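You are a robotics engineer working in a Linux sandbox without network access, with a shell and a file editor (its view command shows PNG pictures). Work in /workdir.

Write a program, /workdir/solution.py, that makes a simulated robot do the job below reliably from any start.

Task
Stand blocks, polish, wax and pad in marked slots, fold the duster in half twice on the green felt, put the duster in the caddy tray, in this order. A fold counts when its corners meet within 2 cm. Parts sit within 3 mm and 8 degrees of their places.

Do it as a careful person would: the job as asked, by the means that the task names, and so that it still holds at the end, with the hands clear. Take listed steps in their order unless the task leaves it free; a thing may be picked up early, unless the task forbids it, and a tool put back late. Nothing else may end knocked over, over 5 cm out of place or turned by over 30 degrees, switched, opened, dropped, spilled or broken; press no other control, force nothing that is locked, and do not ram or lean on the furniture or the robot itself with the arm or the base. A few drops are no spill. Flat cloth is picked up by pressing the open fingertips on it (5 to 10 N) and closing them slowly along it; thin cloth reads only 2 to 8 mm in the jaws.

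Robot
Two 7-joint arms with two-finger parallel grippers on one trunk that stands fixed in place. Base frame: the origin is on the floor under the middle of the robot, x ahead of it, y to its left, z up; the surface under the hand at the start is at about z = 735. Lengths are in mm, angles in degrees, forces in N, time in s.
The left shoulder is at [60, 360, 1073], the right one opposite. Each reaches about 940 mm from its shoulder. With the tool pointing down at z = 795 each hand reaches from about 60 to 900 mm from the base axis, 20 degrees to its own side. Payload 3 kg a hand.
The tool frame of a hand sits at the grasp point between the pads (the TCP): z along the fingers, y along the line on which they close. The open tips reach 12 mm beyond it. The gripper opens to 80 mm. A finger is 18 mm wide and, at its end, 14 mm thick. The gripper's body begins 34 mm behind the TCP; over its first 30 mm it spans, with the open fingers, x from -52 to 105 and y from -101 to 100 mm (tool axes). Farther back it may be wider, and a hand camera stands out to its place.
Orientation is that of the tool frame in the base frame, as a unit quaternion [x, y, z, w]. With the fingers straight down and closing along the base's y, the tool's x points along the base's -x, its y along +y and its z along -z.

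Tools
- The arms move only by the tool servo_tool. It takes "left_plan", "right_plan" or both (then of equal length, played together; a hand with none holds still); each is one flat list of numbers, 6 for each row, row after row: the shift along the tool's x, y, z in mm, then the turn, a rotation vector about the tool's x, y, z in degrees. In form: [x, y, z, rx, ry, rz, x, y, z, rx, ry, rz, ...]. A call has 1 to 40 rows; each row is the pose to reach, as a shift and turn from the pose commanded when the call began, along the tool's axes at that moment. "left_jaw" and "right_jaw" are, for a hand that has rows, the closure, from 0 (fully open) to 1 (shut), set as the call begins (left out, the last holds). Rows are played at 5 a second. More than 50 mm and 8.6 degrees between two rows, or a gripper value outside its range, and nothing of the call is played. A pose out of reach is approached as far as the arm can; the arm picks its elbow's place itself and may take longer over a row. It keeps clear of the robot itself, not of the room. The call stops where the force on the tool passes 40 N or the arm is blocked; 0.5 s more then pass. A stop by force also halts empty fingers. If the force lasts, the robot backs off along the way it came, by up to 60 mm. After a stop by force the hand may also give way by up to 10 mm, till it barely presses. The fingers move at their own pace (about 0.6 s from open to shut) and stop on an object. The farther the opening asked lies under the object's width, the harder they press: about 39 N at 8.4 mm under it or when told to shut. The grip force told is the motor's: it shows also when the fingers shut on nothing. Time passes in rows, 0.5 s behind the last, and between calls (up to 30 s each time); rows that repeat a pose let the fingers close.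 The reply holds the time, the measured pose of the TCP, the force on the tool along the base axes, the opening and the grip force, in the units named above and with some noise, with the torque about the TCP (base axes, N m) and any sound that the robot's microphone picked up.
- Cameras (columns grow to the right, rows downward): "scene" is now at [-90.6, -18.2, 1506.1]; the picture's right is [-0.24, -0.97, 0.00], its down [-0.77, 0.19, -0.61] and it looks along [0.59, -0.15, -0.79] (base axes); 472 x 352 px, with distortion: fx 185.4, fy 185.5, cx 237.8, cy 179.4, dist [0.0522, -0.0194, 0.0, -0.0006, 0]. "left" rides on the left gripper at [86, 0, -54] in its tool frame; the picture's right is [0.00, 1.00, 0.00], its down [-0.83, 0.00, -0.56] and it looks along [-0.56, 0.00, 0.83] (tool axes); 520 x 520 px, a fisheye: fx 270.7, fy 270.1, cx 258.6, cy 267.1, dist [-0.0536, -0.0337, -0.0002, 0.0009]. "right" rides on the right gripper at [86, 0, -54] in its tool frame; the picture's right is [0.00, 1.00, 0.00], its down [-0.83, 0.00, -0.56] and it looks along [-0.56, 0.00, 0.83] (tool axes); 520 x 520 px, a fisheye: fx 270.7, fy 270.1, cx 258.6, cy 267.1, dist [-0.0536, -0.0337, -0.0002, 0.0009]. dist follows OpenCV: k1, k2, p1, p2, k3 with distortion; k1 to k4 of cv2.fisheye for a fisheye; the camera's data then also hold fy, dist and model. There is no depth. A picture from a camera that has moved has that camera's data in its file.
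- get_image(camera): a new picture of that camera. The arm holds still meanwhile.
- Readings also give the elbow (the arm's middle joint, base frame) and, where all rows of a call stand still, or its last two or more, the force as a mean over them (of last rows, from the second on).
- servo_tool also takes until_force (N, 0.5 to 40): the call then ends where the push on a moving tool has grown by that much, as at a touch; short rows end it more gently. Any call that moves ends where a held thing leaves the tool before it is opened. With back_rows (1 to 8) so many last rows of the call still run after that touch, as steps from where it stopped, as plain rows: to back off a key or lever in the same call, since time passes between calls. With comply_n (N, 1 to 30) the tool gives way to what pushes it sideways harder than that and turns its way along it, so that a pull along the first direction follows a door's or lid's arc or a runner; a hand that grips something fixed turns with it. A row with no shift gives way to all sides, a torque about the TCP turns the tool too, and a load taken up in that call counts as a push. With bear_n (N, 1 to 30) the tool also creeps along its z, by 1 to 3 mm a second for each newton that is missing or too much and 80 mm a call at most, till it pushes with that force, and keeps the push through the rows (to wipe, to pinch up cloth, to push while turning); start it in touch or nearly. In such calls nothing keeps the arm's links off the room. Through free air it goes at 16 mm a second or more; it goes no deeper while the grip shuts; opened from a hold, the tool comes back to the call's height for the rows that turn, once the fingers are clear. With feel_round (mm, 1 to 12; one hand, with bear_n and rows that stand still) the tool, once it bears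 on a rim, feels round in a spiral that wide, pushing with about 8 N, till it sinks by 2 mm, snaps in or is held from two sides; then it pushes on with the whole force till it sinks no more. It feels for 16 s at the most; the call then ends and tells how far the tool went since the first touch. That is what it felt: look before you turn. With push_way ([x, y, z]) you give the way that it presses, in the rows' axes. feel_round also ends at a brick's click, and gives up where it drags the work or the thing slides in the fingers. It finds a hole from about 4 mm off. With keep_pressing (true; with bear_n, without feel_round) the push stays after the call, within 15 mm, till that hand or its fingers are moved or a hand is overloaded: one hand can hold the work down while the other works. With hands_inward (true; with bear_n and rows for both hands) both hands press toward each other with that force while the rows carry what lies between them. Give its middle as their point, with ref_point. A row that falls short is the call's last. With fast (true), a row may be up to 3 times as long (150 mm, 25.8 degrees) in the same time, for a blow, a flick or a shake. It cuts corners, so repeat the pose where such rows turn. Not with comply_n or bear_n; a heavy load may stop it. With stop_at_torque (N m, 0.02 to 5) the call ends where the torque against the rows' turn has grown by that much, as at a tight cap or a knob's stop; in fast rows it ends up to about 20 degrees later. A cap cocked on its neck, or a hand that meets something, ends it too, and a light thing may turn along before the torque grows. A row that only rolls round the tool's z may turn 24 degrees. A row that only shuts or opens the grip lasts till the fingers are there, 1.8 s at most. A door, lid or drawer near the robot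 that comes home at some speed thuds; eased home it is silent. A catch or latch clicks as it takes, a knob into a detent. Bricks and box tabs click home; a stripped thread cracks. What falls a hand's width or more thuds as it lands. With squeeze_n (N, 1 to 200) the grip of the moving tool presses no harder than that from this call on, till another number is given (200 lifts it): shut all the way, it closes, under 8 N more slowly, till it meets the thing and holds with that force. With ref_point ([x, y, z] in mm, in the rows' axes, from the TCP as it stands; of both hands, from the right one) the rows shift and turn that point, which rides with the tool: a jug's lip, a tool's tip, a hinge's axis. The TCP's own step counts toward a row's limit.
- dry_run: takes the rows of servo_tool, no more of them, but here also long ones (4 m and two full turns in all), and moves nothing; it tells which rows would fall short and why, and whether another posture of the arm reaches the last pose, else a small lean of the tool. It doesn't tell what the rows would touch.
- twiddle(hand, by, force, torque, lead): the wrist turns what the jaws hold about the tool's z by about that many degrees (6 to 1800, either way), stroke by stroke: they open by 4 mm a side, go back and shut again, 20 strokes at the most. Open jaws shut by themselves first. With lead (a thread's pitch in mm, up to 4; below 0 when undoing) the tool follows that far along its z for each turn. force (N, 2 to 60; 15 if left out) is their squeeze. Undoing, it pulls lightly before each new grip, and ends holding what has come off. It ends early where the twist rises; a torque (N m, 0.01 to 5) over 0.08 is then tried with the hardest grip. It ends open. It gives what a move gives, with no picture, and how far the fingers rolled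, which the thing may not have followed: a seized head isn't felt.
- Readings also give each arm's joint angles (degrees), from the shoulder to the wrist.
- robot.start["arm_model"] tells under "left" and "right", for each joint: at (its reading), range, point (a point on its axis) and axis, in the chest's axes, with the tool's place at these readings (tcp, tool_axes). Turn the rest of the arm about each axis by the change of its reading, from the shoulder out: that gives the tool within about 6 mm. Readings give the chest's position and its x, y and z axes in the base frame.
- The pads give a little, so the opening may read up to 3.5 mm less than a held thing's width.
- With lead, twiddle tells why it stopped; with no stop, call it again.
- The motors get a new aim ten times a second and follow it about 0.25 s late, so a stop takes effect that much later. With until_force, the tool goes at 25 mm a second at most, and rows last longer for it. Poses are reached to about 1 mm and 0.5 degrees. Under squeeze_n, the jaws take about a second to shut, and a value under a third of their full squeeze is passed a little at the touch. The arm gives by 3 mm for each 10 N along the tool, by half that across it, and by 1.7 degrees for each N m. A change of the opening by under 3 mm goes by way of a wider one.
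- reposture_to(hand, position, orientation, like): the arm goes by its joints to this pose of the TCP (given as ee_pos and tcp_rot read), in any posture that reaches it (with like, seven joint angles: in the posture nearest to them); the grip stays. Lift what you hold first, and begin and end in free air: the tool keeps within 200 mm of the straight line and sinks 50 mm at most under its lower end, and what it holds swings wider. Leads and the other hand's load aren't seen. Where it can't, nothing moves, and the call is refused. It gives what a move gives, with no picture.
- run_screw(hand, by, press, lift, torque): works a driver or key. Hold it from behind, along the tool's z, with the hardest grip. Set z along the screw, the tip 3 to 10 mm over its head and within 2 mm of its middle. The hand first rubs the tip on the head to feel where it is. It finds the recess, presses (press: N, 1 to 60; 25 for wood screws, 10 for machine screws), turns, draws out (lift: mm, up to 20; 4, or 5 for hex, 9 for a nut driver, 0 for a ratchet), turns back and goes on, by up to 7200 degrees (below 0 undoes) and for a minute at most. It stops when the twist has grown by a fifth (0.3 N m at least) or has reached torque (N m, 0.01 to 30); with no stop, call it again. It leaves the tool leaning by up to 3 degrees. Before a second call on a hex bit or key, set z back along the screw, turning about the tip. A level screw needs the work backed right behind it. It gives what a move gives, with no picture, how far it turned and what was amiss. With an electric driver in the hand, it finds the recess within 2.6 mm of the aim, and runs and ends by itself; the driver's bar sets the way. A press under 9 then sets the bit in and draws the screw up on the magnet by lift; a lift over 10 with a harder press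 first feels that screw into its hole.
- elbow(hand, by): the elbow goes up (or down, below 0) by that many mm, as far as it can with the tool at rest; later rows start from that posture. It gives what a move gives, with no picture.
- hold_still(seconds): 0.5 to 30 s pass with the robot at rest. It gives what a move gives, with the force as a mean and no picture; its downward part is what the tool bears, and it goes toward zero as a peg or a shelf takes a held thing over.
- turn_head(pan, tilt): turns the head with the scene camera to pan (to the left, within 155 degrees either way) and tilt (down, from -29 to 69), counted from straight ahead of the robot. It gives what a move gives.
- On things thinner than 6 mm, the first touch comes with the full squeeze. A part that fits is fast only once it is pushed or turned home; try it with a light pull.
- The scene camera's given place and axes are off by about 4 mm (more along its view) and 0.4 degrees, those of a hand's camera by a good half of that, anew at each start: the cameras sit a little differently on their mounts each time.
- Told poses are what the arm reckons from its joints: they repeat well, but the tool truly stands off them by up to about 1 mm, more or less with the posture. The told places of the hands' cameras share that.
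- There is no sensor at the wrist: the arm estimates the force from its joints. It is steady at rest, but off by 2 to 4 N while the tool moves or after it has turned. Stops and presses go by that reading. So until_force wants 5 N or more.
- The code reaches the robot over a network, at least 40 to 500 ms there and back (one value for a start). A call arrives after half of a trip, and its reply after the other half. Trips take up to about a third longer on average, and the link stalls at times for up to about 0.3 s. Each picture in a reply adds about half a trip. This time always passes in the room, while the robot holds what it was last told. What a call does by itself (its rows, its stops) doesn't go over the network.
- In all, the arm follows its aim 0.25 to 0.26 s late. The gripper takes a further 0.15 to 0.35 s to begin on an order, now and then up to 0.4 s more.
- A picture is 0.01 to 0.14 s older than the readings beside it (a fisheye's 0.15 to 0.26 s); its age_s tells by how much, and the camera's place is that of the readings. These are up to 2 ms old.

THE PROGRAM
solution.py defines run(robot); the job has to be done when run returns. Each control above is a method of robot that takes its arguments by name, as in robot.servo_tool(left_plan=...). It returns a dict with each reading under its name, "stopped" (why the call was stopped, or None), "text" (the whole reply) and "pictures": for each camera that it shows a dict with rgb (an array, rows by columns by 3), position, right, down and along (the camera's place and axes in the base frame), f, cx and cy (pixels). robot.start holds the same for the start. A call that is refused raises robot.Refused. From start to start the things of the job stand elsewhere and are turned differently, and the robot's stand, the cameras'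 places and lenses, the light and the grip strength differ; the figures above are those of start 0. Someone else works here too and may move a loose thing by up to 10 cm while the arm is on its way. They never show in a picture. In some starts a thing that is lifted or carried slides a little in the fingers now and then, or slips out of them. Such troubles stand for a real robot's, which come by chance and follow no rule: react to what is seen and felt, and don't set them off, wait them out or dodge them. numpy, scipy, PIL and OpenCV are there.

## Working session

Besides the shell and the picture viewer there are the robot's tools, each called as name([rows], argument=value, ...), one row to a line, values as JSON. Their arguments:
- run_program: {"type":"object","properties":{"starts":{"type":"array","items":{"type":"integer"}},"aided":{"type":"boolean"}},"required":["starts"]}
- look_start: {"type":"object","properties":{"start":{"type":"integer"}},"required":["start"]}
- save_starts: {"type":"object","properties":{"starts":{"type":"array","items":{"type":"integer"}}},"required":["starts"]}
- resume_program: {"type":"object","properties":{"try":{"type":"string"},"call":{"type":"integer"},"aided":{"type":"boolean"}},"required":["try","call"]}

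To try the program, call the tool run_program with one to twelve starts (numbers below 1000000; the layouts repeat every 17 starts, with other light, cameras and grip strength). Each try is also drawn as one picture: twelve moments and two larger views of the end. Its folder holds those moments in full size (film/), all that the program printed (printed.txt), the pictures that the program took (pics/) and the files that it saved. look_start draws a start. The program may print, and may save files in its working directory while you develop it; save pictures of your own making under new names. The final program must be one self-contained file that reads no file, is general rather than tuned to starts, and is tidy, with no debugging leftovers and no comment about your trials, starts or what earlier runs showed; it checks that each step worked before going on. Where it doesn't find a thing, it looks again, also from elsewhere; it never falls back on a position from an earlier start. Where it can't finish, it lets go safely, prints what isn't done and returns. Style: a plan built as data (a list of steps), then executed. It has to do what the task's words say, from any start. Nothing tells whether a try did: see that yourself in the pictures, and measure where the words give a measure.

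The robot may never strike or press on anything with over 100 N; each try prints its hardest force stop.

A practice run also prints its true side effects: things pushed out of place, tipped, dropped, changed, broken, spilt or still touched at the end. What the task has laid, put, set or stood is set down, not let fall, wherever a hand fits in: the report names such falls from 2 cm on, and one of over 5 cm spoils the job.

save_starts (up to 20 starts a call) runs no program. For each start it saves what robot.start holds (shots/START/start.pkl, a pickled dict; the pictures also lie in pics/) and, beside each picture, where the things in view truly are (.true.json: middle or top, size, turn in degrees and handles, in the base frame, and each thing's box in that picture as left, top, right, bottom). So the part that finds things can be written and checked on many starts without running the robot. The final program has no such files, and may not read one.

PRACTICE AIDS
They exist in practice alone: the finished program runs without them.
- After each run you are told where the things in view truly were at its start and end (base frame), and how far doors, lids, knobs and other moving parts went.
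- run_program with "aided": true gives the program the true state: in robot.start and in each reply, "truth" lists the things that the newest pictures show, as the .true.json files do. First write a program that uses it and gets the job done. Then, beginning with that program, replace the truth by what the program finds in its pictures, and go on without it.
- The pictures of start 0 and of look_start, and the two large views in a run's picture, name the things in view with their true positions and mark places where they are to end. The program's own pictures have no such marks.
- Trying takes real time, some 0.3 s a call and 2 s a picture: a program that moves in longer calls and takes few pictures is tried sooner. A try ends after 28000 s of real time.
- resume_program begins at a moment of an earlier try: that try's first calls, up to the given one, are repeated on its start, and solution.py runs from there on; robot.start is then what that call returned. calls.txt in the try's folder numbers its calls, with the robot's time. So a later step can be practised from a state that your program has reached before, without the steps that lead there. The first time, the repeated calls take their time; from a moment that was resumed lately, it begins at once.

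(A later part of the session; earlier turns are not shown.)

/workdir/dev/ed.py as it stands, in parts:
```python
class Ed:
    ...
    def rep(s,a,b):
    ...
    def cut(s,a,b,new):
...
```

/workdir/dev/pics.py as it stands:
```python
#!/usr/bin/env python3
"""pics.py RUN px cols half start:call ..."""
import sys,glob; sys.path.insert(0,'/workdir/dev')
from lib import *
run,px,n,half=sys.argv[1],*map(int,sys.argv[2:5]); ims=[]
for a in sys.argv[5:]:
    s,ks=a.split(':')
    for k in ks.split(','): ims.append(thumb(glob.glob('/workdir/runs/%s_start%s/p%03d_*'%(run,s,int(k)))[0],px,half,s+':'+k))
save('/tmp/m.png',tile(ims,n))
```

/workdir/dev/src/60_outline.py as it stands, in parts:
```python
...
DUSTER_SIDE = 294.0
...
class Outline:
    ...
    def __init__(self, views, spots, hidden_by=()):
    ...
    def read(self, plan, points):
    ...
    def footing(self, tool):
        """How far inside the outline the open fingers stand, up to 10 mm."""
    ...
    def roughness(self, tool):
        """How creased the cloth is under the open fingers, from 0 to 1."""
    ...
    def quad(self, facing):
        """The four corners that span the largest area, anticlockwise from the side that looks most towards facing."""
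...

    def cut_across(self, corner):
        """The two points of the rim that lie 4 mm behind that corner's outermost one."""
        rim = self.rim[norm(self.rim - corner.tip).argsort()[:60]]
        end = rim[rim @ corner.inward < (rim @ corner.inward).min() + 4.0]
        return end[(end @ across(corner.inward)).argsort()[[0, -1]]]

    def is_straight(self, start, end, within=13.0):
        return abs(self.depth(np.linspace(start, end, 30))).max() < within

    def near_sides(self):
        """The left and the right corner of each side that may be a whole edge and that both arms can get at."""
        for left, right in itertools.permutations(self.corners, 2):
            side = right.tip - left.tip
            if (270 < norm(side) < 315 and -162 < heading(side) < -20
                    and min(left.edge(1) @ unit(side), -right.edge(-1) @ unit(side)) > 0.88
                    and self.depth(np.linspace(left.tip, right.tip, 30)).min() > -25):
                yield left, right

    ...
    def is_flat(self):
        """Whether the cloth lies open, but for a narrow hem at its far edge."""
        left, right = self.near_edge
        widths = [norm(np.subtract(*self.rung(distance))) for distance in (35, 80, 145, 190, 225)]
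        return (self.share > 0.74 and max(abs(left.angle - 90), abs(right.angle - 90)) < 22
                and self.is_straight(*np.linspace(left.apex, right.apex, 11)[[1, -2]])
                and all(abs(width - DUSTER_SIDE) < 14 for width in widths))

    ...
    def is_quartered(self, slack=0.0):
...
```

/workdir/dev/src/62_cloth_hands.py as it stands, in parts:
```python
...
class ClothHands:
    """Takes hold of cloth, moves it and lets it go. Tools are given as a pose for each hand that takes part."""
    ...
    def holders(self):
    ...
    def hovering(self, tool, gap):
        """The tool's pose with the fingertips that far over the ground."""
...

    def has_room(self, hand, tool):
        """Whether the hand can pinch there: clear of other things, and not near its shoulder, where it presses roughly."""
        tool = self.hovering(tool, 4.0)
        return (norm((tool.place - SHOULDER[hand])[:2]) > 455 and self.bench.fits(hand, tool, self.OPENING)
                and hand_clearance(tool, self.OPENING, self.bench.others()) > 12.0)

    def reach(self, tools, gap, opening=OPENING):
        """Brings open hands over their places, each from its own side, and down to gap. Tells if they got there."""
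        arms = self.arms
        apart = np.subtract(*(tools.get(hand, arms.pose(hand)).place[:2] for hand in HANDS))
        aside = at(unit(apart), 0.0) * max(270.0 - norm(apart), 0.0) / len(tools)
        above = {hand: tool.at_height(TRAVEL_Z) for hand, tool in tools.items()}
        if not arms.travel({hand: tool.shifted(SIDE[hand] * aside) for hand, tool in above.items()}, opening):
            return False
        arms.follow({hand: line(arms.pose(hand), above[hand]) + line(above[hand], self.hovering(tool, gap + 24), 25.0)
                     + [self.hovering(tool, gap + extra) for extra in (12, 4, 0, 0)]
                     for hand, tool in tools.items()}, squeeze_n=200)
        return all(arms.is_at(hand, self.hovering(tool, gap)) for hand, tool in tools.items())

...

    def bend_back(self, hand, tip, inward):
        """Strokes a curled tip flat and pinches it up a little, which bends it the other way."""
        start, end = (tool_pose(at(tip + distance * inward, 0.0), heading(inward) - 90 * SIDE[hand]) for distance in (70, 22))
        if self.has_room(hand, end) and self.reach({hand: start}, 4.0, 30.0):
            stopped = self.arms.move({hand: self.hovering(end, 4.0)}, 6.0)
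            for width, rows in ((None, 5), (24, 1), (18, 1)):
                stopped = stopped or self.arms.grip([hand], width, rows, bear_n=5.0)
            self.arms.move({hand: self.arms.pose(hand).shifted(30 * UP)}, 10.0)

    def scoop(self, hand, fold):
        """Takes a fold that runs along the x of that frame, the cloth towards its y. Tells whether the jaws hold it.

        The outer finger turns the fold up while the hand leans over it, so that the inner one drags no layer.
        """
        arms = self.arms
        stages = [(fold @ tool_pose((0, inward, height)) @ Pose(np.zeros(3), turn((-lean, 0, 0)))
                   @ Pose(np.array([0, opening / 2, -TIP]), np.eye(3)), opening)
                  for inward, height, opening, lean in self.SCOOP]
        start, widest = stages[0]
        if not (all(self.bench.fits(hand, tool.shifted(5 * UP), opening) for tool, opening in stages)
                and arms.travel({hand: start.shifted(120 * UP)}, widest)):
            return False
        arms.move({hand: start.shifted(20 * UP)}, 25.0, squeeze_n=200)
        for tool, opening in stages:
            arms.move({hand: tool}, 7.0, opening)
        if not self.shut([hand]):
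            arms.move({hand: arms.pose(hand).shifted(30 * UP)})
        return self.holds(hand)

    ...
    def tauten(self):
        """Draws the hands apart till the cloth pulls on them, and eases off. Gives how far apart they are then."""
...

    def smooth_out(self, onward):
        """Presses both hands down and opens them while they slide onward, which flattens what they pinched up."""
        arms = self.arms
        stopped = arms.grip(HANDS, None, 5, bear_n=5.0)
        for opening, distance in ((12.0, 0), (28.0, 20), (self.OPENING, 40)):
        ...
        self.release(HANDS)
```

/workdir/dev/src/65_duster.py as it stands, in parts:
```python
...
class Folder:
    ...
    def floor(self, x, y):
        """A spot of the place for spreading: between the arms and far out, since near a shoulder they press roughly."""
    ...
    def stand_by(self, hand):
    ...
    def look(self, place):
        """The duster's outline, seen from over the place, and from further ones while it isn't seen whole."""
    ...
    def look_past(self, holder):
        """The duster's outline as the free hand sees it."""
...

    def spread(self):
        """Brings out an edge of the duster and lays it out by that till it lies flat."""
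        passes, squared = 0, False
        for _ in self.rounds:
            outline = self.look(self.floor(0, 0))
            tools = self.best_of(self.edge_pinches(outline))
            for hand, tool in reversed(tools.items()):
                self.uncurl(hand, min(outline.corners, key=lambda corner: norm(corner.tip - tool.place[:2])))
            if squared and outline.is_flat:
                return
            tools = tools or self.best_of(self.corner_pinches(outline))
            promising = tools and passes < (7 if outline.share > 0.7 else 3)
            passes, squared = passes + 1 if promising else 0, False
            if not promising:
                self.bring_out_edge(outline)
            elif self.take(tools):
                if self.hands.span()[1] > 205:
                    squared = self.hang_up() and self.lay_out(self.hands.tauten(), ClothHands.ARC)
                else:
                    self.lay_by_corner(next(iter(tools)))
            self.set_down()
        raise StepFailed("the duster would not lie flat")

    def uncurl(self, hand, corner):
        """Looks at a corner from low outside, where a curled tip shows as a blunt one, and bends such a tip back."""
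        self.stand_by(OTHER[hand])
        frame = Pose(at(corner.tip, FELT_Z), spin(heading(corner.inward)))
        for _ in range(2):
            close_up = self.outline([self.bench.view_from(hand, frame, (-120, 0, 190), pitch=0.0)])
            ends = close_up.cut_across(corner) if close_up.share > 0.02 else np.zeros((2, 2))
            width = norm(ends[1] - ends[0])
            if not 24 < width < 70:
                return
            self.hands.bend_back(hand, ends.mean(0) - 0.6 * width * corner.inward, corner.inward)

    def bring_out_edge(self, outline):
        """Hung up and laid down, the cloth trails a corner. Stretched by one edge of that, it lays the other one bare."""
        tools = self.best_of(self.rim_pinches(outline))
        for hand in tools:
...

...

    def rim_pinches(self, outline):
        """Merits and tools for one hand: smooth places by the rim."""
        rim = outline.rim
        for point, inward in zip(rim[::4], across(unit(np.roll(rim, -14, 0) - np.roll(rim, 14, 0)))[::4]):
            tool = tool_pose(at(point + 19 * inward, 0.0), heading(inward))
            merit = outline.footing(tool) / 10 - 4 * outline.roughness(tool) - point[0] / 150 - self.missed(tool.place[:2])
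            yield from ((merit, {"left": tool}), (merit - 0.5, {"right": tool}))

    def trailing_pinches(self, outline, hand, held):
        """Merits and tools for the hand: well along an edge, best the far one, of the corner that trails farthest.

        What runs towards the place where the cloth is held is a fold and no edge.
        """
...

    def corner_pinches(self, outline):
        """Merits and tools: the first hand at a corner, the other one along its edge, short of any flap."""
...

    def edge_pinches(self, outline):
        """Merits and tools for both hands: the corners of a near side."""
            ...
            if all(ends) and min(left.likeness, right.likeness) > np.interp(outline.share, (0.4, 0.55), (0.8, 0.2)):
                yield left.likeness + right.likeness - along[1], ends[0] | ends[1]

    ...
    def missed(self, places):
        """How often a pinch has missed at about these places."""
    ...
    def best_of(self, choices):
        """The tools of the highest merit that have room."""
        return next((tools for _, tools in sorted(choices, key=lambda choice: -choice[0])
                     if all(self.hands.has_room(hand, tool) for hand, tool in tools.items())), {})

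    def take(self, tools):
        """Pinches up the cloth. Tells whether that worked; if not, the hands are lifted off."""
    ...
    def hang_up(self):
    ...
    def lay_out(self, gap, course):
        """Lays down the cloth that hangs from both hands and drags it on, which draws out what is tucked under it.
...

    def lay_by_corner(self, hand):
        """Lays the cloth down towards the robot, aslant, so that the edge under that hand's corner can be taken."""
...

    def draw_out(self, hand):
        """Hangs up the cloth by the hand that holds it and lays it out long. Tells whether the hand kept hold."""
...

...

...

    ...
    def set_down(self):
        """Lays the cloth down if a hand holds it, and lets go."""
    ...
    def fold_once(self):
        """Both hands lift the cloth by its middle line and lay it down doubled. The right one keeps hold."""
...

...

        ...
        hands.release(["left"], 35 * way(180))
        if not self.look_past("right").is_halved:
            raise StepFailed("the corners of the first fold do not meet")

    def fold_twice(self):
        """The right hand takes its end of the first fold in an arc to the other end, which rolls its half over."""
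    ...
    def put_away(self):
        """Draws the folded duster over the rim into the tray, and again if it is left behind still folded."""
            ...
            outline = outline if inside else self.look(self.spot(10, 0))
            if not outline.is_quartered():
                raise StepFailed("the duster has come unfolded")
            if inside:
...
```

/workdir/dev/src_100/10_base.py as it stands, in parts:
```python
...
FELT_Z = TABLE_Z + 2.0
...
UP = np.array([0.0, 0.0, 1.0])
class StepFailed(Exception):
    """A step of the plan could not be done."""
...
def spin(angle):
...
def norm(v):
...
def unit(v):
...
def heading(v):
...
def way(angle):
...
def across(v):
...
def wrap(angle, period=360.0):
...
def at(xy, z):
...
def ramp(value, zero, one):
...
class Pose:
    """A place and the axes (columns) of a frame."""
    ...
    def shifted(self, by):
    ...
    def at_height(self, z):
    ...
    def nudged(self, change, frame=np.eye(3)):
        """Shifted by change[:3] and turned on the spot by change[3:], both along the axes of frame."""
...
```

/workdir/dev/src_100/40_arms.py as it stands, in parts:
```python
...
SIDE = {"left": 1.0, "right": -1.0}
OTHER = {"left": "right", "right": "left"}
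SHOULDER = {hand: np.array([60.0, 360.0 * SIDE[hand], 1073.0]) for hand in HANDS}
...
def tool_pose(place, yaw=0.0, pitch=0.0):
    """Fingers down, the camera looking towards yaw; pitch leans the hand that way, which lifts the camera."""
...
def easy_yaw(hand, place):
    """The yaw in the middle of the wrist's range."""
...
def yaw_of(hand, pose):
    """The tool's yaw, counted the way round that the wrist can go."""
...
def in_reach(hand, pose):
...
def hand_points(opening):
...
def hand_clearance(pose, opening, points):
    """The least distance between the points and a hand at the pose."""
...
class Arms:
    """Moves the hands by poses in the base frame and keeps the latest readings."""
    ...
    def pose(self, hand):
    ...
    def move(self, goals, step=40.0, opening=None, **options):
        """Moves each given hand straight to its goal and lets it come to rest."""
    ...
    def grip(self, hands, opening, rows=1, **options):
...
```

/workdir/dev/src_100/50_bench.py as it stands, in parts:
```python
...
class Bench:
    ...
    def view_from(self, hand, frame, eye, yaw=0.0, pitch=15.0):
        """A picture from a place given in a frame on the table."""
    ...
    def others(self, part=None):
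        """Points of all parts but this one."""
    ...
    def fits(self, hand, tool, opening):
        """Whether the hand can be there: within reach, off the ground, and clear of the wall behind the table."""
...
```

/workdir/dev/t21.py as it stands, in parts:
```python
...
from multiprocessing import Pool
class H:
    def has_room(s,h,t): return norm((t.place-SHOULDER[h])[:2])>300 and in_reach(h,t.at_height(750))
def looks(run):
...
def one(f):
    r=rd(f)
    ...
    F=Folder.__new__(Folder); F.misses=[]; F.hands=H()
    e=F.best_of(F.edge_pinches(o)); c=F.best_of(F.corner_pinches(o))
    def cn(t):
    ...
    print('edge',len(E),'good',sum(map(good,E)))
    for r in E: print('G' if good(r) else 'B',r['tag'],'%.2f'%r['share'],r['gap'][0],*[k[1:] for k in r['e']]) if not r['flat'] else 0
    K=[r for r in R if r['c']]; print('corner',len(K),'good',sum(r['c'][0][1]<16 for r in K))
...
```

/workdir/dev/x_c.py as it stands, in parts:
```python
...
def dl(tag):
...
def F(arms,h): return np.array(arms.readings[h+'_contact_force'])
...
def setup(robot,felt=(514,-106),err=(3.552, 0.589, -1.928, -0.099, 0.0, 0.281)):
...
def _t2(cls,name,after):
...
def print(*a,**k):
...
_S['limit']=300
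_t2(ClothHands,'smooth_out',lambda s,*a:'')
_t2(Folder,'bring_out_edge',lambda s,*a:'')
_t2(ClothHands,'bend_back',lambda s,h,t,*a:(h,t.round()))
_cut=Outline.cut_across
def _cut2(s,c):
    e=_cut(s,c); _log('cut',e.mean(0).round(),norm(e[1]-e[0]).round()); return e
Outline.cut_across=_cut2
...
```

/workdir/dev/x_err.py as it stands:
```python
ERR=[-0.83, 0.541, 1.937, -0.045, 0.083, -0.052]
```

```bash
cd /workdir/dev; rm -rf src_104; cp -r src src_104; for s in 98 104; do echo == $s; sed -n '/Done: stand the buff/,$p' ../runs/104_start$s/log.txt | grep "meet\|unwind\|reach\|smooth\|bring" | cut -c1-250 | sed 's/ w[0-9]*//; s/  */ /g'; done; for s in 96 97 99 100 101 102 103 105; do echo -n "$s: "; grep -h "\] cut\|bend_back\|tauten" ../runs/104_start$s/log.txt | awk '{if($4=="cut") printf "%s:%s ",$1,$NF; else printf "%s ",$4}'; echo; done; cat cl.py | head -30
```

```text
== 98
== 104
96: [228:18.0 [231:10.0 tauten [258:14.0 [261:14.0 
97: [304:12.0 [307:10.0 tauten [334:14.0 [337:30.0 bend_back [347:31.0 bend_back tauten [382:12.0 [385:12.0 
99: [213:14.0 [216:10.0 tauten [243:11.0 [246:11.0 
100: [203:25.0 bend_back [213:16.0 [216:10.0 tauten [243:10.0 [246:10.0 
101: [330:10.0 [333:12.0 tauten [361:12.0 [364:10.0 
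102: [260:16.0 [263:10.0 tauten [290:12.0 [293:14.0 tauten [320:14.0 [323:10.0 tauten [375:9.0 [378:15.0 tauten 
103: [225:18.0 [228:11.0 tauten [255:12.0 [258:12.0 
105: [197:25.0 bend_back [207:27.0 bend_back [219:10.0 tauten [246:21.0 [249:13.0 tauten [276:16.0 [279:10.0 
#!/usr/bin/env python3
"""cl.py RUN [px] [max per start] [starts..]: one row of cloth looks for each start"""
import sys,glob,os,re; sys.path.insert(0,'/workdir/dev')
from lib import *
px=int(sys.argv[2]) if len(sys.argv)>2 else 150; n=int(sys.argv[3]) if len(sys.argv)>3 else 9; ims=[]
for d in sorted(glob.glob('/workdir/runs/%s_*'%sys.argv[1]),key=lambda d:int(d.split('start')[1])):
    s=d.split('start')[1]
    if sys.argv[4:] and s not in sys.argv[4:]: continue
    L=[l for l in open(d+'/log.txt') if re.search(r'\] (look |shut|lay|carry_along)',l)]
    ns=[int(l[1:].split()[0]) for l,m in zip(L,L[1:]+['']) if '] look' in l and '] look' not in m]
    row=[thumb(glob.glob(d+'/p%03d_*'%k)[0],px,215,'%s:%d'%(s,k)) for k in ns]
    ims+=row+[np.zeros((px,px,3),np.uint8)]*(-len(row)%n)
save('/tmp/m.png',tile(ims,n))
```

```bash
cd /workdir/dev; for s in 98 104; do echo == $s; sed -n '/Done: stand the .*pad/,$p' ../runs/104_start$s/log.txt | grep "meet\|unwind\|smooth\|bring" | sed 's/ w[0-9]*//; s/  */ /g' | cut -c1-230; done
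python3 - <<'E'
s=open('cl.py').read()
s=s.replace("    L=[l for l in open(d+'/log.txt') if","    T=open(d+'/log.txt').read(); cuts=set(re.findall(r'\\[(\\d+) [^\\]]*\\] cut',T))\n    L=[l for l in open(d+'/log.txt') if l[1:].split(' ')[0] not in cuts and")
open('cl.py','w').write(s)
E
./cl.py 104 165 11 96 97 98 101 102 104 105
```

```text
== 98
[238 416s] stop: ['right hand out of reach, approached as far as the arm can: row 2 (row 2: the arm would meet the other arm; short by 5.0 mm and 0.0 degrees)'] [468. 74. 870.] 43.8/0N [ 10 26 -1 142 2 12 -81] [ 14 29 34 116 -24 4
[240 418s] stop: ['right hand out of reach, approached as far as the arm can: row 2 (row 2: the arm would meet the other arm; short by 6.0 mm and 0.0 degrees)'] [468. 74. 877.] 43.8/0N [ 10 26 -1 142 2 12 -81] [ 13 28 34 117 -24 4
[244 423s] stop: ['right hand out of reach, approached as far as the arm can: row 3 (row 3: the arm would meet the other arm; short by 22.0 mm and 0.0 degrees)'] [474. 76. 870.] 43.8/0N [ 10 26 0 142 2 12 -81] [ 14 30 34 115 -25 4
[246 425s] stop: ['right hand out of reach, approached as far as the arm can: row 2 (row 2: the arm would meet the other arm; short by 6.0 mm and 0.0 degrees)'] [474. 75. 877.] 43.8/0N [ 10 26 -1 142 2 12 -81] [ 13 29 34 115 -24 4
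[246 425s] bring_out_edge None 
[286 517s] bring_out_edge None 
[292 531s] stop: ['left hand out of reach, approached as far as the arm can: row 2 (row 2: the arm would meet the other arm; short by 13.0 mm and 0.0 degrees)'] [548. 8. 869.] 44.0/0N [664. -71. 870.] 43.6/0N [ 12 28 24 116 -17 40
[298 542s] unwind (right, None) -> None [-2.7, -22.6, 2.6, 149.3, 1.3, 53.2, -1.1]
[302 551s] stop: ['left hand out of reach, approached as far as the arm can: row 2 (row 2: the arm would meet the other arm; short by 25.0 mm and 0.0 degrees)'] [549. 6. 870.] 44.0/0N [678. -77. 870.] 43.6/0N [ 11 28 25 115 -18 41
[308 562s] unwind (right, None) -> None [-3.1, -22.6, 3.0, 149.5, 1.6, 53.1, -1.3]
[312 571s] stop: ['left hand out of reach, approached as far as the arm can: row 2 (row 2: the arm would meet the other arm; short by 11.0 mm and 0.0 degrees)'] [550. 5. 869.] 44.0/0N [693. -85. 870.] 43.6/0N [ 11 28 26 115 -19 41
[318 582s] unwind (right, None) -> None [-3.1, -22.5, 3.0, 149.3, 1.6, 53.2, -1.1]
[354 669s] bring_out_edge None 
[359 682s] stop: ['left hand out of reach, approached as far as the arm can: row 2 (row 2: the arm would meet the other arm; short by 12.0 mm and 0.0 degrees)', 'right hand out of reach, approached as far as the arm can: row 2 (ro
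[364 695s] unwind (left, P([420. 390. 985.] [ 0. 180. 0.])) -> None [-17.7, -26.7, 13.7, 158.9, 8.5, 47.4, -10.9]
[387 744s] smooth_out None 
== 104
[233 456s] bring_out_edge None 
[271 551s] bring_out_edge None 
[295 608s] smooth_out None 
[301 624s] stop: ['left hand out of reach, approached as far as the arm can: row 2 (row 2: the arm would meet the other arm; short by 13.0 mm and 0.0 degrees)'] [486. -39. 870.] 44.1/0N [618. -97. 871.] 43.9/0N [-85 -37 126 118 42
[307 637s] unwind (right, None) -> None [-3.1, -22.5, 3.1, 149.4, 1.6, 53.2, -1.2]
[311 647s] stop: ['left hand out of reach, approached as far as the arm can: row 2 (row 2: the arm would meet the other arm; short by 33.0 mm and 0.0 degrees)'] [455. -25. 870.] 44.1/0N [606. -93. 869.] 43.9/0N [-86 -29 130 125 34
[316 659s] unwind (left, P([420. 390. 985.] [ 0. 180. 0.])) -> None [-17.2, -26.5, 13.2, 158.7, 7.8, 47.4, -10.9]
[318 664s] unwind (right, None) -> None [-2.7, -22.6, 2.7, 149.5, 1.2, 53.0, -0.6]
[322 674s] stop: ['left hand out of reach, approached as far as the arm can: row 2 (row 2: the arm would meet the other arm; short by 11.0 mm and 0.0 degrees)'] [466. -30. 870.] 44.1/0N [617. -97. 870.] 43.9/0N [ 9 24 35 124 -22 3
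[328 686s] unwind (right, None) -> None [-2.9, -22.7, 2.9, 149.5, 1.5, 53.1, -1.2]
[332 697s] stop: ['left hand out of reach, approached as far as the arm can: row 2 (row 2: the arm would meet the other arm; short by 26.0 mm and 0.0 degrees)'] [474. -32. 869.] 44.1/0N [606. -92. 870.] 43.9/0N [ 9 26 34 122 -23 3
[338 710s] unwind (right, None) -> None [-3.0, -22.6, 2.9, 149.4, 1.4, 53.2, -1.0]
[351 738s] stop: ['left hand out of reach, approached as far as the arm can: row 1 (row 1: the arm would meet the other arm; short by 13.0 mm and 4.0 degrees)'] [499. 35. 929.] 1.9/26N [646. -47. 934.] 1.9/26N [-16 18 53 127 -22 4
[361 766s] smooth_out None 
[364 777s] unwind (left, P([420. 390. 985.] [ 0. 180. 0.])) -> None [-17.5, -26.6, 13.6, 158.8, 8.3, 47.3, -11.0]
```

View /tmp/m.png

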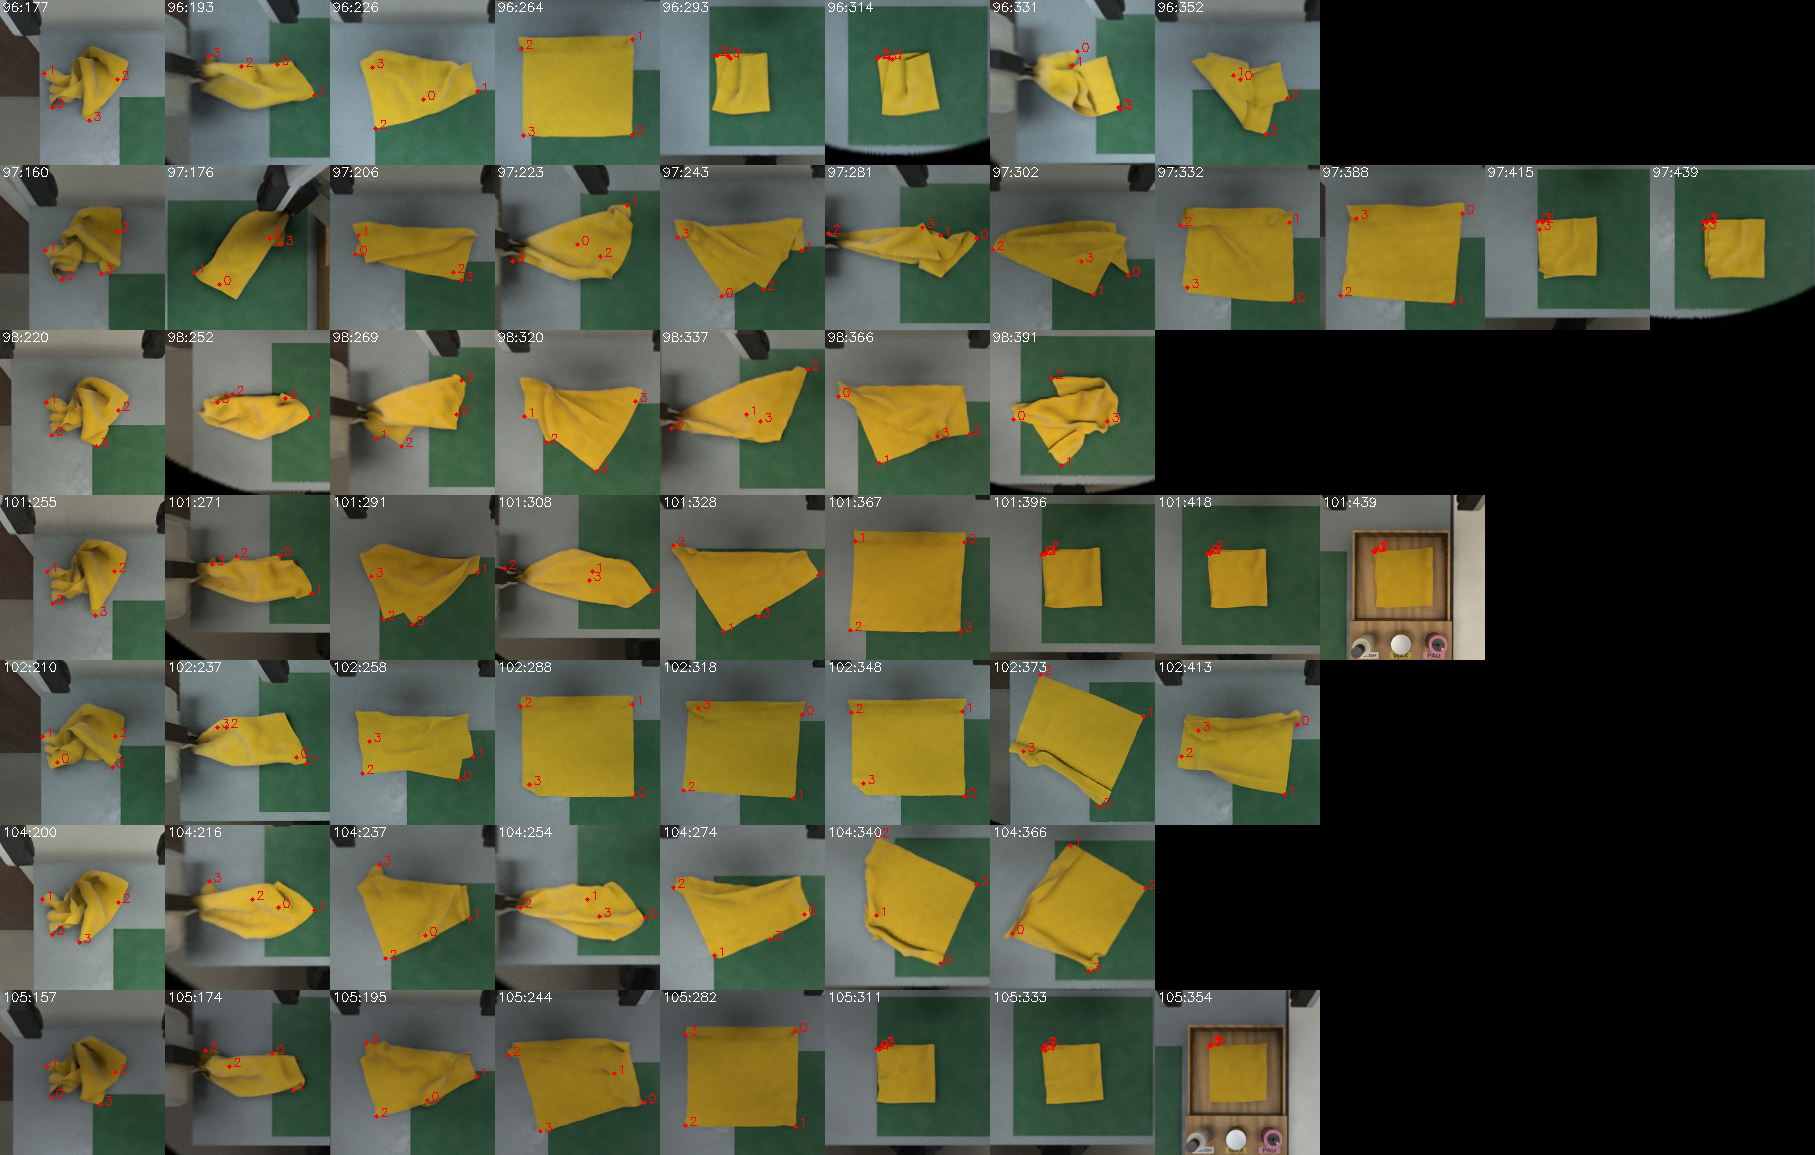

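```bash
cd /workdir/dev; for k in 104:237 104:274 104:340 104:366 98:366 98:320 102:288 102:318 102:373 101:291 97:332 105:195; do s=${k%:*}; n=${k#*:}; grep "^\[$n " ../runs/104_start$s/log.txt | grep "look\|sides" | sed 's/^\[[^]]*\]//; s/open.*top [0-9.]*//; s/  */ /g; s/sides.*\] \[/[/; s/array//g; s/01:.*//' | tr '\n' ' ' | sed "s/^/$k/" | cut -c1-330; echo; done; ./pics.py 104 300 6 200 104:237,274,340 98:366 102:288,318,373 96:285,293,314 97:337,347
```

```text
104:237 look 0.49 [[609,-12,756],[656,-127,740],[549,94,736],[788,105,752]]   (548,93)a88/1.0 (659,-129)a113/0.5 (742,-119)a100/0.9 (795,112)a61/0.2 (736,166)a113/0.5 []  

104:274 look 0.56 [[647,-162,737],[540,74,747],[717,187,736],[580,-72,738]]   (641,-173)a102/0.7 (747,-146)a86/1.0 (718,182)a71/0.4 (531,64)a104/0.4 []  

104:340 look 0.73 [[417,-42,739],[543,127,736],[751,125,736],[624,-133,746]]   (410,-41)a91/1.0 (626,-136)a91/1.0 (750,124)a88/1.0 (690,156)a157/0.0 (479,131)a162/0.0 []  

104:366 look 0.77 [[503,192,737],[732,36,747],[622,-161,738],[407,-10,746]]   (622,-162)a86/1.0 (734,42)a100/0.5 (561,165)a190/0.0 (498,211)a64/0.4 (404,-11)a83/0.5 []  

98:366 look 0.55 [[713,182,736],[536,72,738],[613,-166,738],[607,-80,745]]   (613,-166)a89/1.0 (741,-147)a99/0.9 (758,179)a44/0.0 (534,73)a90/1.0 []  

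98:320 look 0.51 [[519,-12,741],[663,176,739],[596,120,738],[704,-115,737]]   (737,-137)a72/0.6 (762,187)a61/0.3 (664,177)a104/0.8 (598,119)a137/0.0 (519,-12)a87/1.0 [(([762, 187]), ([519, -12]))]  

102:288 look 0.89 [[498,-143,741],[736,-133,748],[734,156,740],[530,134,736]]   (498,-142)a91/1.0 (764,-138)a88/1.0 (762,159)a78/0.7 (524,153)a116/0.4 [(([524, 153]), ([ 498, -142]))]  

102:318 look 0.84 [[716,-136,743],[497,-114,739],[516,179,736],[733,137,736]]   (497,-117)a90/1.0 (751,-147)a66/0.5 (751,167)a85/1.0 (518,179)a90/1.0 [(([518, 179]), ([ 497, -117]))]  

102:373 look 0.78 [[373,1,738],[609,-114,738],[720,158,736],[518,202,737]]   (377,0)a86/0.7 (608,-115)a87/1.0 (719,158)a91/1.0 (525,239)a96/0.9 (474,187)a121/0.3 [(([525, 239]), ([377, 0]))]  

101:291 look 0.45 [[570,40,741],[708,-132,738],[583,118,738],[694,144,746]]   (572,38)a96/1.0 (712,-134)a122/0.2 (752,-137)a70/0.6 (753,180)a97/0.9 (584,115)a87/1.0 [(([584, 115]), ([ 712, -134]))]  

97:332 look 0.78 [[483,-135,742],[689,-127,741],[673,150,761],[518,144,736]]   (481,-137)a91/1.0 (714,-134)a107/0.6 (729,147)a102/0.6 (687,156)a169/0.0 (506,141)a105/0.6 [(([506, 141]), ([ 481, -137]))]  

105:195 look 0.46 [[618,-14,756],[677,-138,754],[578,121,736],[772,146,736]]   (679,-146)a92/1.0 (743,-121)a109/0.6 (776,99)a158/0.0 (768,144)a115/0.4 (727,160)a152/0.0 (579,117)a96/1.0 [(([579, 117]), ([ 679, -146]))]  
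```

View /tmp/m.png

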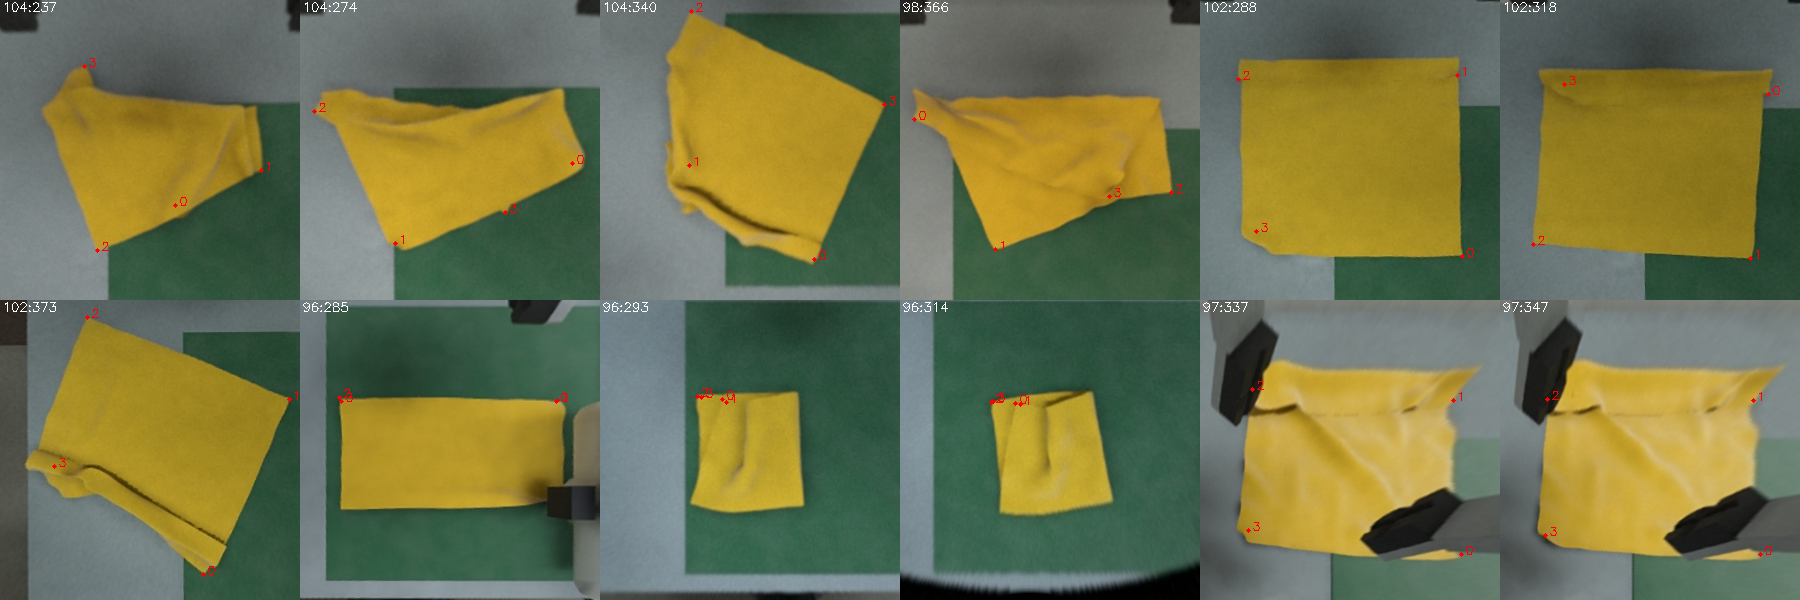

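```bash
cd /workdir/dev; python3 - <<'E'
from ed import Ed
e=Ed('src/60_outline.py')
e.cut('    def cut_across','    def is_straight','''    def cut_across(self, tip, inward):
        """The two points of the rim that lie 4 mm inward of the outermost one by that tip."""
        rim = self.rim[norm(self.rim - tip).argsort()[:60]]
        end = rim[rim @ inward < (rim @ inward).min() + 4.0]
        return end[(end @ across(inward)).argsort()[[0, -1]]]

''')
e.rep('270 < norm(side) < 315','243 < norm(side) < 315').rep('and all(abs(width - DUSTER_SIDE) < 14 for width in widths))','and min(widths) > DUSTER_SIDE - 14 and max(widths[:-1]) < DUSTER_SIDE + 14)')
e=Ed('src/62_cloth_hands.py')
e.cut('\n    def smooth_out',None,'')
e.cut('    def has_room','    def reach','''    def has_room(self, hand, tool):
        """Whether the hand can pinch there: clear of other things, and not near its shoulder, where it presses roughly."""
        tool = self.hovering(tool, 4.0)
        return (norm((tool.place - SHOULDER[hand])[:2]) > 455 and self.bench.fits(hand, tool, self.OPENING)
                and hand_clearance(tool, self.OPENING, self.bench.others()) > 12.0)

    def keep_apart(self, tools):
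        """Whether the hands and their wrists stay clear of each other, counting in one that holds the cloth."""
        tools = {hand: self.arms.pose(hand).at_height(0.0) for hand in self.holders()} | tools
        if len(tools) < 2:
            return True
        wrists = [tool.place + 88.0 * unit(at(SHOULDER[hand], 0.0) - tool.place) for hand, tool in tools.items()]
        return (all(norm(wrist - tool.place) > 152.0 for wrist, tool in zip(wrists[::-1], tools.values()))
                and hand_clearance(tools["left"], self.OPENING, tools["right"](hand_points(self.OPENING))) > 35.0)

''')
e.cut('    def bend_back','    def scoop','''    def bend_back(self, hand, tip, inward, gap=4.0):
        """Strokes a curled tip flat, gap over the ground, and pinches it up a little, which bends it the other way."""
        start, end = (tool_pose(at(tip + inset * inward, 0.0), heading(inward) - 90 * SIDE[hand]) for inset in (78, 22))
        if not in_reach(hand, self.hovering(start, gap)):
            start, end = (tool.nudged(np.r_[np.zeros(5), 180.0]) for tool in (start, end))
        if self.has_room(hand, end) and self.reach({hand: start}, gap, 30.0):
            stopped = self.arms.move({hand: self.hovering(end, gap)}, 6.0)
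            for width, rows in ((None, 5), (24, 1), (18, 1)):
                stopped = stopped or self.arms.grip([hand], width, rows, bear_n=5.0)
            self.arms.move({hand: self.arms.pose(hand).shifted(30 * UP)}, 10.0)

''')
e=Ed('src/65_duster.py')
e.cut('    def spread','    def bring_out_edge','''    def spread(self):
        """Brings out an edge of the duster and lays it out by that till it lies flat.

        Where the near left corner is tucked under, it is laid out once more: the first fold then bares that corner.
        """
        passes, squared, turned = 0, False, False
        for _ in self.rounds:
            outline = self.look(self.floor(0, 0))
            tools = self.best_of(self.edge_pinches(outline))
            blunt = [hand for hand, tool in reversed(tools.items()) if not self.uncurl(hand, tool)]
            if squared and outline.is_flat and (turned or "left" not in blunt):
                return
            promising = tools and passes < (4 if outline.share > 0.78 else 2)
            passes, squared, turned = passes + 1 if promising else 0, False, "left" in blunt
            if not promising:
                self.bring_out_edge(outline)
            elif self.take(tools):
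                squared = self.hang_up() and self.lay_out(self.hands.tauten(), ClothHands.ARC)
            self.set_down()
        raise StepFailed("the duster would not lie flat")

    def uncurl(self, hand, tool):
        """Bends back the corner by that tool if it is curled, which shows as a blunt tip from low outside.

        Tells whether the tip is sharp in the end.
        """
        self.stand_by(OTHER[hand])
        inward = way(yaw_of(hand, tool) + 45 * SIDE[hand])
        corner = Pose(at(tool.place[:2] - 42 * inward, FELT_Z), spin(heading(inward)))
        for sharp in (22, 25, 27):
            close_up = self.outline([self.bench.view_from(hand, corner, (-120, 0, 190), pitch=0.0)])
            ends = close_up.cut_across(corner.place[:2], inward) if close_up.share > 0.02 else np.zeros((2, 2))
            width = norm(ends[1] - ends[0])
            if width < sharp or sharp == 27:
                return width < sharp
            self.hands.bend_back(hand, ends.mean(0) - 0.6 * width * inward, inward)

''')
e.cut('    def corner_pinches','    def edge_pinches','')
e.cut('    def lay_by_corner','    def draw_out','')
e.rep('''                     if all(self.hands.has_room(hand, tool) for hand, tool in tools.items())), {})''','''                     if all(map(self.hands.has_room, tools, tools.values())) and self.hands.keep_apart(tools)), {})''')
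e.cut('    def rim_pinches','    def trailing_pinches','''    def rim_pinches(self, outline):
        """Merits and tools for one hand: smooth places by the rim, best close to a corner."""
        rim = outline.rim
        for point, inward in zip(rim[::4], across(unit(np.roll(rim, -14, 0) - np.roll(rim, 14, 0)))[::4]):
            tool = tool_pose(at(point + 19 * inward, 0.0), heading(inward))
            by_corner = max(corner.likeness * ramp(norm(point - corner.tip), 100, 45) for corner in outline.corners)
            merit = (outline.footing(tool) / 10 - 4 * outline.roughness(tool) + outline.share * by_corner
                     - point[0] / 150 - self.missed(tool.place[:2]))
            yield from ((merit, {"left": tool}), (merit - 1.0, {"right": tool}))

''')
e.rep('''        if not self.look_past("right").is_halved:
            raise StepFailed("the corners of the first fold do not meet")
''','''        outline = self.look_past("right")
        if not outline.is_halved:
            raise StepFailed("the corners of the first fold do not meet")
        hands.bend_back("left", outline.quad(0)[1].apex, way(-135), 6.5)
''')
e.rep('''            if not outline.is_quartered():
                raise StepFailed("the duster has come''','''            if not outline.is_quartered(slack=4.0 * inside):
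                raise StepFailed("the duster has come''')
s=open('t21.py').read()
s=s.replace("c=F.best_of(F.corner_pinches(o))","c={}").replace("class H:\n","class H(ClothHands):\n    def __init__(s): pass\n    def holders(s): return []\n")
s=s.replace("        L=[l for l in open(d+'/log.txt') if","        T=open(d+'/log.txt').read(); cuts=set(re.findall(r'\\[(\\d+) [^\\]]*\\] cut',T))\n        L=[l for l in open(d+'/log.txt') if l[1:].split(' ')[0] not in cuts and").replace("if not r['flat'] else 0","if r['gap'][0]<212 else 0")
open('t21.py','w').write(s)
from lib import *
for fx in (464,564):
  for fy in (-56,-156):
    p=np.array([fx+72,fy+162])+78*way(-135); t=tool_pose(at(p,755),-225); print(fx,fy,in_reach('left',t),round(yaw_of('left',t)-easy_yaw('left',t.place)),norm(p+40-SHOULDER['left'][:2]).round(),[hand_clearance(tool_pose(at(p,755),y),30,tool_pose((fx-75,fy-125,756),90)(hand_points(2))).round() for y in (-225,-45)])
E
python3 t21.py 095 096 099 100 104; grep -n "^31[3-8] " ../runs/104_start102/calls.txt | cut -c1-80
```

```text
464 -56 True -144 534.0 [np.float64(79.0), np.float64(79.0)]
464 -156 True -136 590.0 [np.float64(79.0), np.float64(79.0)]
564 -56 True -149 622.0 [np.float64(79.0), np.float64(79.0)]
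564 -156 True -142 671.0 [np.float64(79.0), np.float64(79.0)]
309
edge 115 good 87
B 095_65:474 0.65 197 (16, 102, 0.7, 0.14) (7, 61, 0.8, 0.13)
B 095_69:495 0.76 197 (0, 93, 1.0, 0.0) (25, 85, 0.9, 0.17)
B 095_71:364 0.50 202 (27, 106, 1.0, 0.13) (5, 89, 1.0, 0.01)
B 095_71:386 0.73 207 (20, 79, 0.9, 0.05) (21, 115, 0.8, 0.15)
B 095_71:408 0.71 191 (25, 97, 1.0, 0.2) (2, 91, 1.0, 0.01)
B 095_73:247 0.53 206 (22, 77, 0.9, 0.03) (2, 89, 0.9, 0.0)
B 095_73:323 0.73 206 (22, 94, 1.0, 0.19) (1, 90, 0.8, 0.01)
B 095_74:391 0.67 211 (7, 67, 0.9, 0.11) (32, 102, 1.0, 0.09)
G 096_78:299 0.71 207 (9, 104, 1.0, 0.14) (5, 73, 0.9, 0.09)
G 096_79:288 0.71 199 (13, 104, 0.7, 0.0) (11, 86, 1.0, 0.06)
B 096_79:310 0.73 209 (28, 89, 1.0, 0.0) (27, 66, 0.9, 0.33)
G 096_80:357 0.60 198 (1, 89, 1.0, 0.02) (11, 70, 1.0, 0.03)
B 096_81:450 0.42 208 (50, 104, 1.0, 0.03) (3, 103, 1.0, 0.07)
B 096_82:310 0.80 208 (1, 70, 0.6, 0.19) (31, 89, 1.0, 0.01)
B 096_84:329 0.67 197 (2, 96, 0.6, 0.03) (25, 66, 0.8, 0.02)
G 099_88:157 0.51 198 (5, 102, 1.0, 0.17) (1, 86, 1.0, 0.02)
G 100_87:236 0.46 202 (0, 94, 1.0, 0.0) (4, 87, 0.9, 0.14)
G 100_91:292 0.50 194 (3, 92, 1.0, 0.0) (1, 114, 1.0, 0.09)
B 100_94:211 0.48 199 (3, 90, 1.0, 0.0) (3, 102, 1.0, 0.01)
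B 104_102:258 0.50 199 (2, 84, 1.0, 0.0) (1, 92, 1.0, 0.01)
G 104_104:237 0.49 196 (0, 88, 1.0, 0.0) (4, 113, 1.0, 0.15)
G 104_104:274 0.56 210 (12, 103, 0.6, 0.0) (12, 102, 0.8, 0.02)
G 104_104:366 0.76 208 (4, 74, 0.5, 0.43) (1, 86, 1.0, 0.0)
G 104_98:366 0.55 201 (2, 90, 1.0, 0.0) (0, 89, 1.0, 0.06)
corner 0 good 0
313:313 620.3 s servo_tool
314:314 622.9 s servo_tool
315:315 624.0 s servo_tool
316:316 627.1 s servo_tool
317:317 630.6 s servo_tool
318:318 630.8 s get_image
```

```bash
cd /workdir/dev; python3 - <<'E'
from ed import Ed
e=Ed('src/62_cloth_hands.py')
e.cut('        start, end = (tool_pose(at(tip + inset','        if self.has_room(hand, end)','''        easy = easy_yaw(hand, at(tip, 0.0))
        yaw = easy + wrap(heading(inward) + 90 - easy, 180)
        start, end = (tool_pose(at(tip + inset * inward, 0.0), yaw) for inset in (78, 22))
''')
Ed('src/65_duster.py').rep('''                yield left.likeness + right.likeness - along[1], ends[0] | ends[1]''','''                lacking = abs(DUSTER_SIDE - norm(right.tip - left.tip))
                yield left.likeness + right.likeness - along[1] - lacking / 25, ends[0] | ends[1]''')
Ed('src/60_outline.py').rep('''            if (243 < norm(side)''','''            if (shortest < norm(side)''').rep('''        for left, right in itertools.permutations''','''        shortest = np.interp(self.share, (0.6, 0.7), (243, 264))  # pleats shorten it
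        for left, right in itertools.permutations''')
Ed('x_c.py').rep("_t2(ClothHands,'smooth_out',lambda s,*a:'')\n","").rep("def _cut2(s,c):\n    e=_cut(s,c)","def _cut2(s,*c):\n    e=_cut(s,*c)")
E
grep ERR ../runs/104_start102/log.txt | tail -1 | sed 's/.*\], \[/ERR=[/; s/)$//' > x_err.py; cat x_err.py; cat > x_e.py <<'E'
def run(robot):
    arms,b,f=setup(robot,(514,-156),ERR); hands=f.hands
    mv,gr=Arms.move,Arms.grip
    def spy(fn):
        def g(s,*a,**k):
            r=fn(s,*a,**k)
            if _sys._getframe(1).f_code.co_name=='bend_back': s.look('left'); dl('bb')
            return r
        return g
    Arms.move,Arms.grip=spy(mv),spy(gr)
    f.fold_once(); f.fold_twice(); f.put_away()
E
./mk.sh dbg.py x_c.py; python3 mock.py 1 | tail -4;  ./mk.sh dbg.py x_c.py x_err.py x_e.py; python3 mock3.py 1 | grep -v "look\|sides" | tail -4 | cut -c1-200
```

```text
ERR=[1.396, 0.721, -0.961, -0.084, 0.27, -0.197]
2411 lines
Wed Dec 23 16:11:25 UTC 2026
ok spread the duster on the felt
ok fold the duster in half
failed fold the duster in half again the corners of the second fold do not meet
failed put the duster in the tray the duster has come unfolded
2427 lines
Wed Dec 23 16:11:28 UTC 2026
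StepFailed: the corners of the first fold do not meet

[46 333s w0] >> CRASH StepFailed('the corners of the first fold do not meet') (2155, 'fold_once')
```

resume_program(try="104_start102", call=317, aided=true)

```text
start 102: the program ran to its end; ended at 788 s after 88 calls; force stops 0; side effects: none; picture: runs/105_start102/film.png
truly, at the start (base frame, mm): purple sanding block middle [532.0, -40.0, 767.0], turned 147.0 degrees; red sanding block middle [501.0, 110.0, 765.0], turned -5.0 degrees; orange sanding block middle [480.0, -145.0, 767.0], turned -20.0 degrees; green sanding block middle [601.0, 94.0, 765.0], turned -21.0 degrees; blue sanding block middle [357.0, 90.0, 765.0], turned 53.0 degrees; polish bottle middle [425.0, 128.0, 782.0], turned 83.0 degrees; wax tin middle [379.0, -54.0, 764.0], turned 166.0 degrees; buffing pad middle [454.0, 64.0, 773.0], turned -90.0 degrees; duster middle [707.0, 128.0, 750.0], its own corners [[655.0, 195.0, 736.0], [723.0, 233.0, 741.0], [724.0, 43.0, 736.0], [643.0, 49.0, 736.0]], 29% lying open; green felt top [514.0, -156.0, 737.0], turned 90.0 degrees; caddy tray top [626.0, -486.0, 741.0], turned -90.0 degrees; finishing caddy middle [542.0, -486.0, 752.0], turned -90.0 degrees; door lever middle [922.0, 412.0, 1021.0], turned to -0.0 degrees (shut 0.0, open 40.0)
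truly, at the end (base frame, mm): purple sanding block middle [392.0, -392.0, 773.0], turned 90.0 degrees; red sanding block middle [392.0, -439.0, 773.0], turned -90.0 degrees; orange sanding block middle [392.0, -486.0, 773.0], turned -89.0 degrees; green sanding block middle [392.0, -532.0, 773.0], turned -90.0 degrees; blue sanding block middle [393.0, -580.0, 773.0], turned 90.0 degrees; polish bottle middle [470.0, -408.0, 790.0], turned 84.0 degrees; wax tin middle [471.0, -487.0, 770.0], turned 166.0 degrees; buffing pad middle [472.0, -564.0, 781.0], turned -90.0 degrees; duster middle [628.0, -487.0, 745.0], its own corners [[694.0, -410.0, 745.0], [694.0, -417.0, 746.0], [701.0, -422.0, 742.0], [693.0, -419.0, 742.0]], 25% lying open; green felt top [514.0, -156.0, 737.0], turned 90.0 degrees; caddy tray top [626.0, -485.0, 741.0], turned -90.0 degrees; finishing caddy middle [542.0, -485.0, 752.0], turned -90.0 degrees
truly, parts that move: door lever turns from 0 (shut) to 40 (open) degrees: -0 at the start, -0 to -0 on the way, -0 at the end
```

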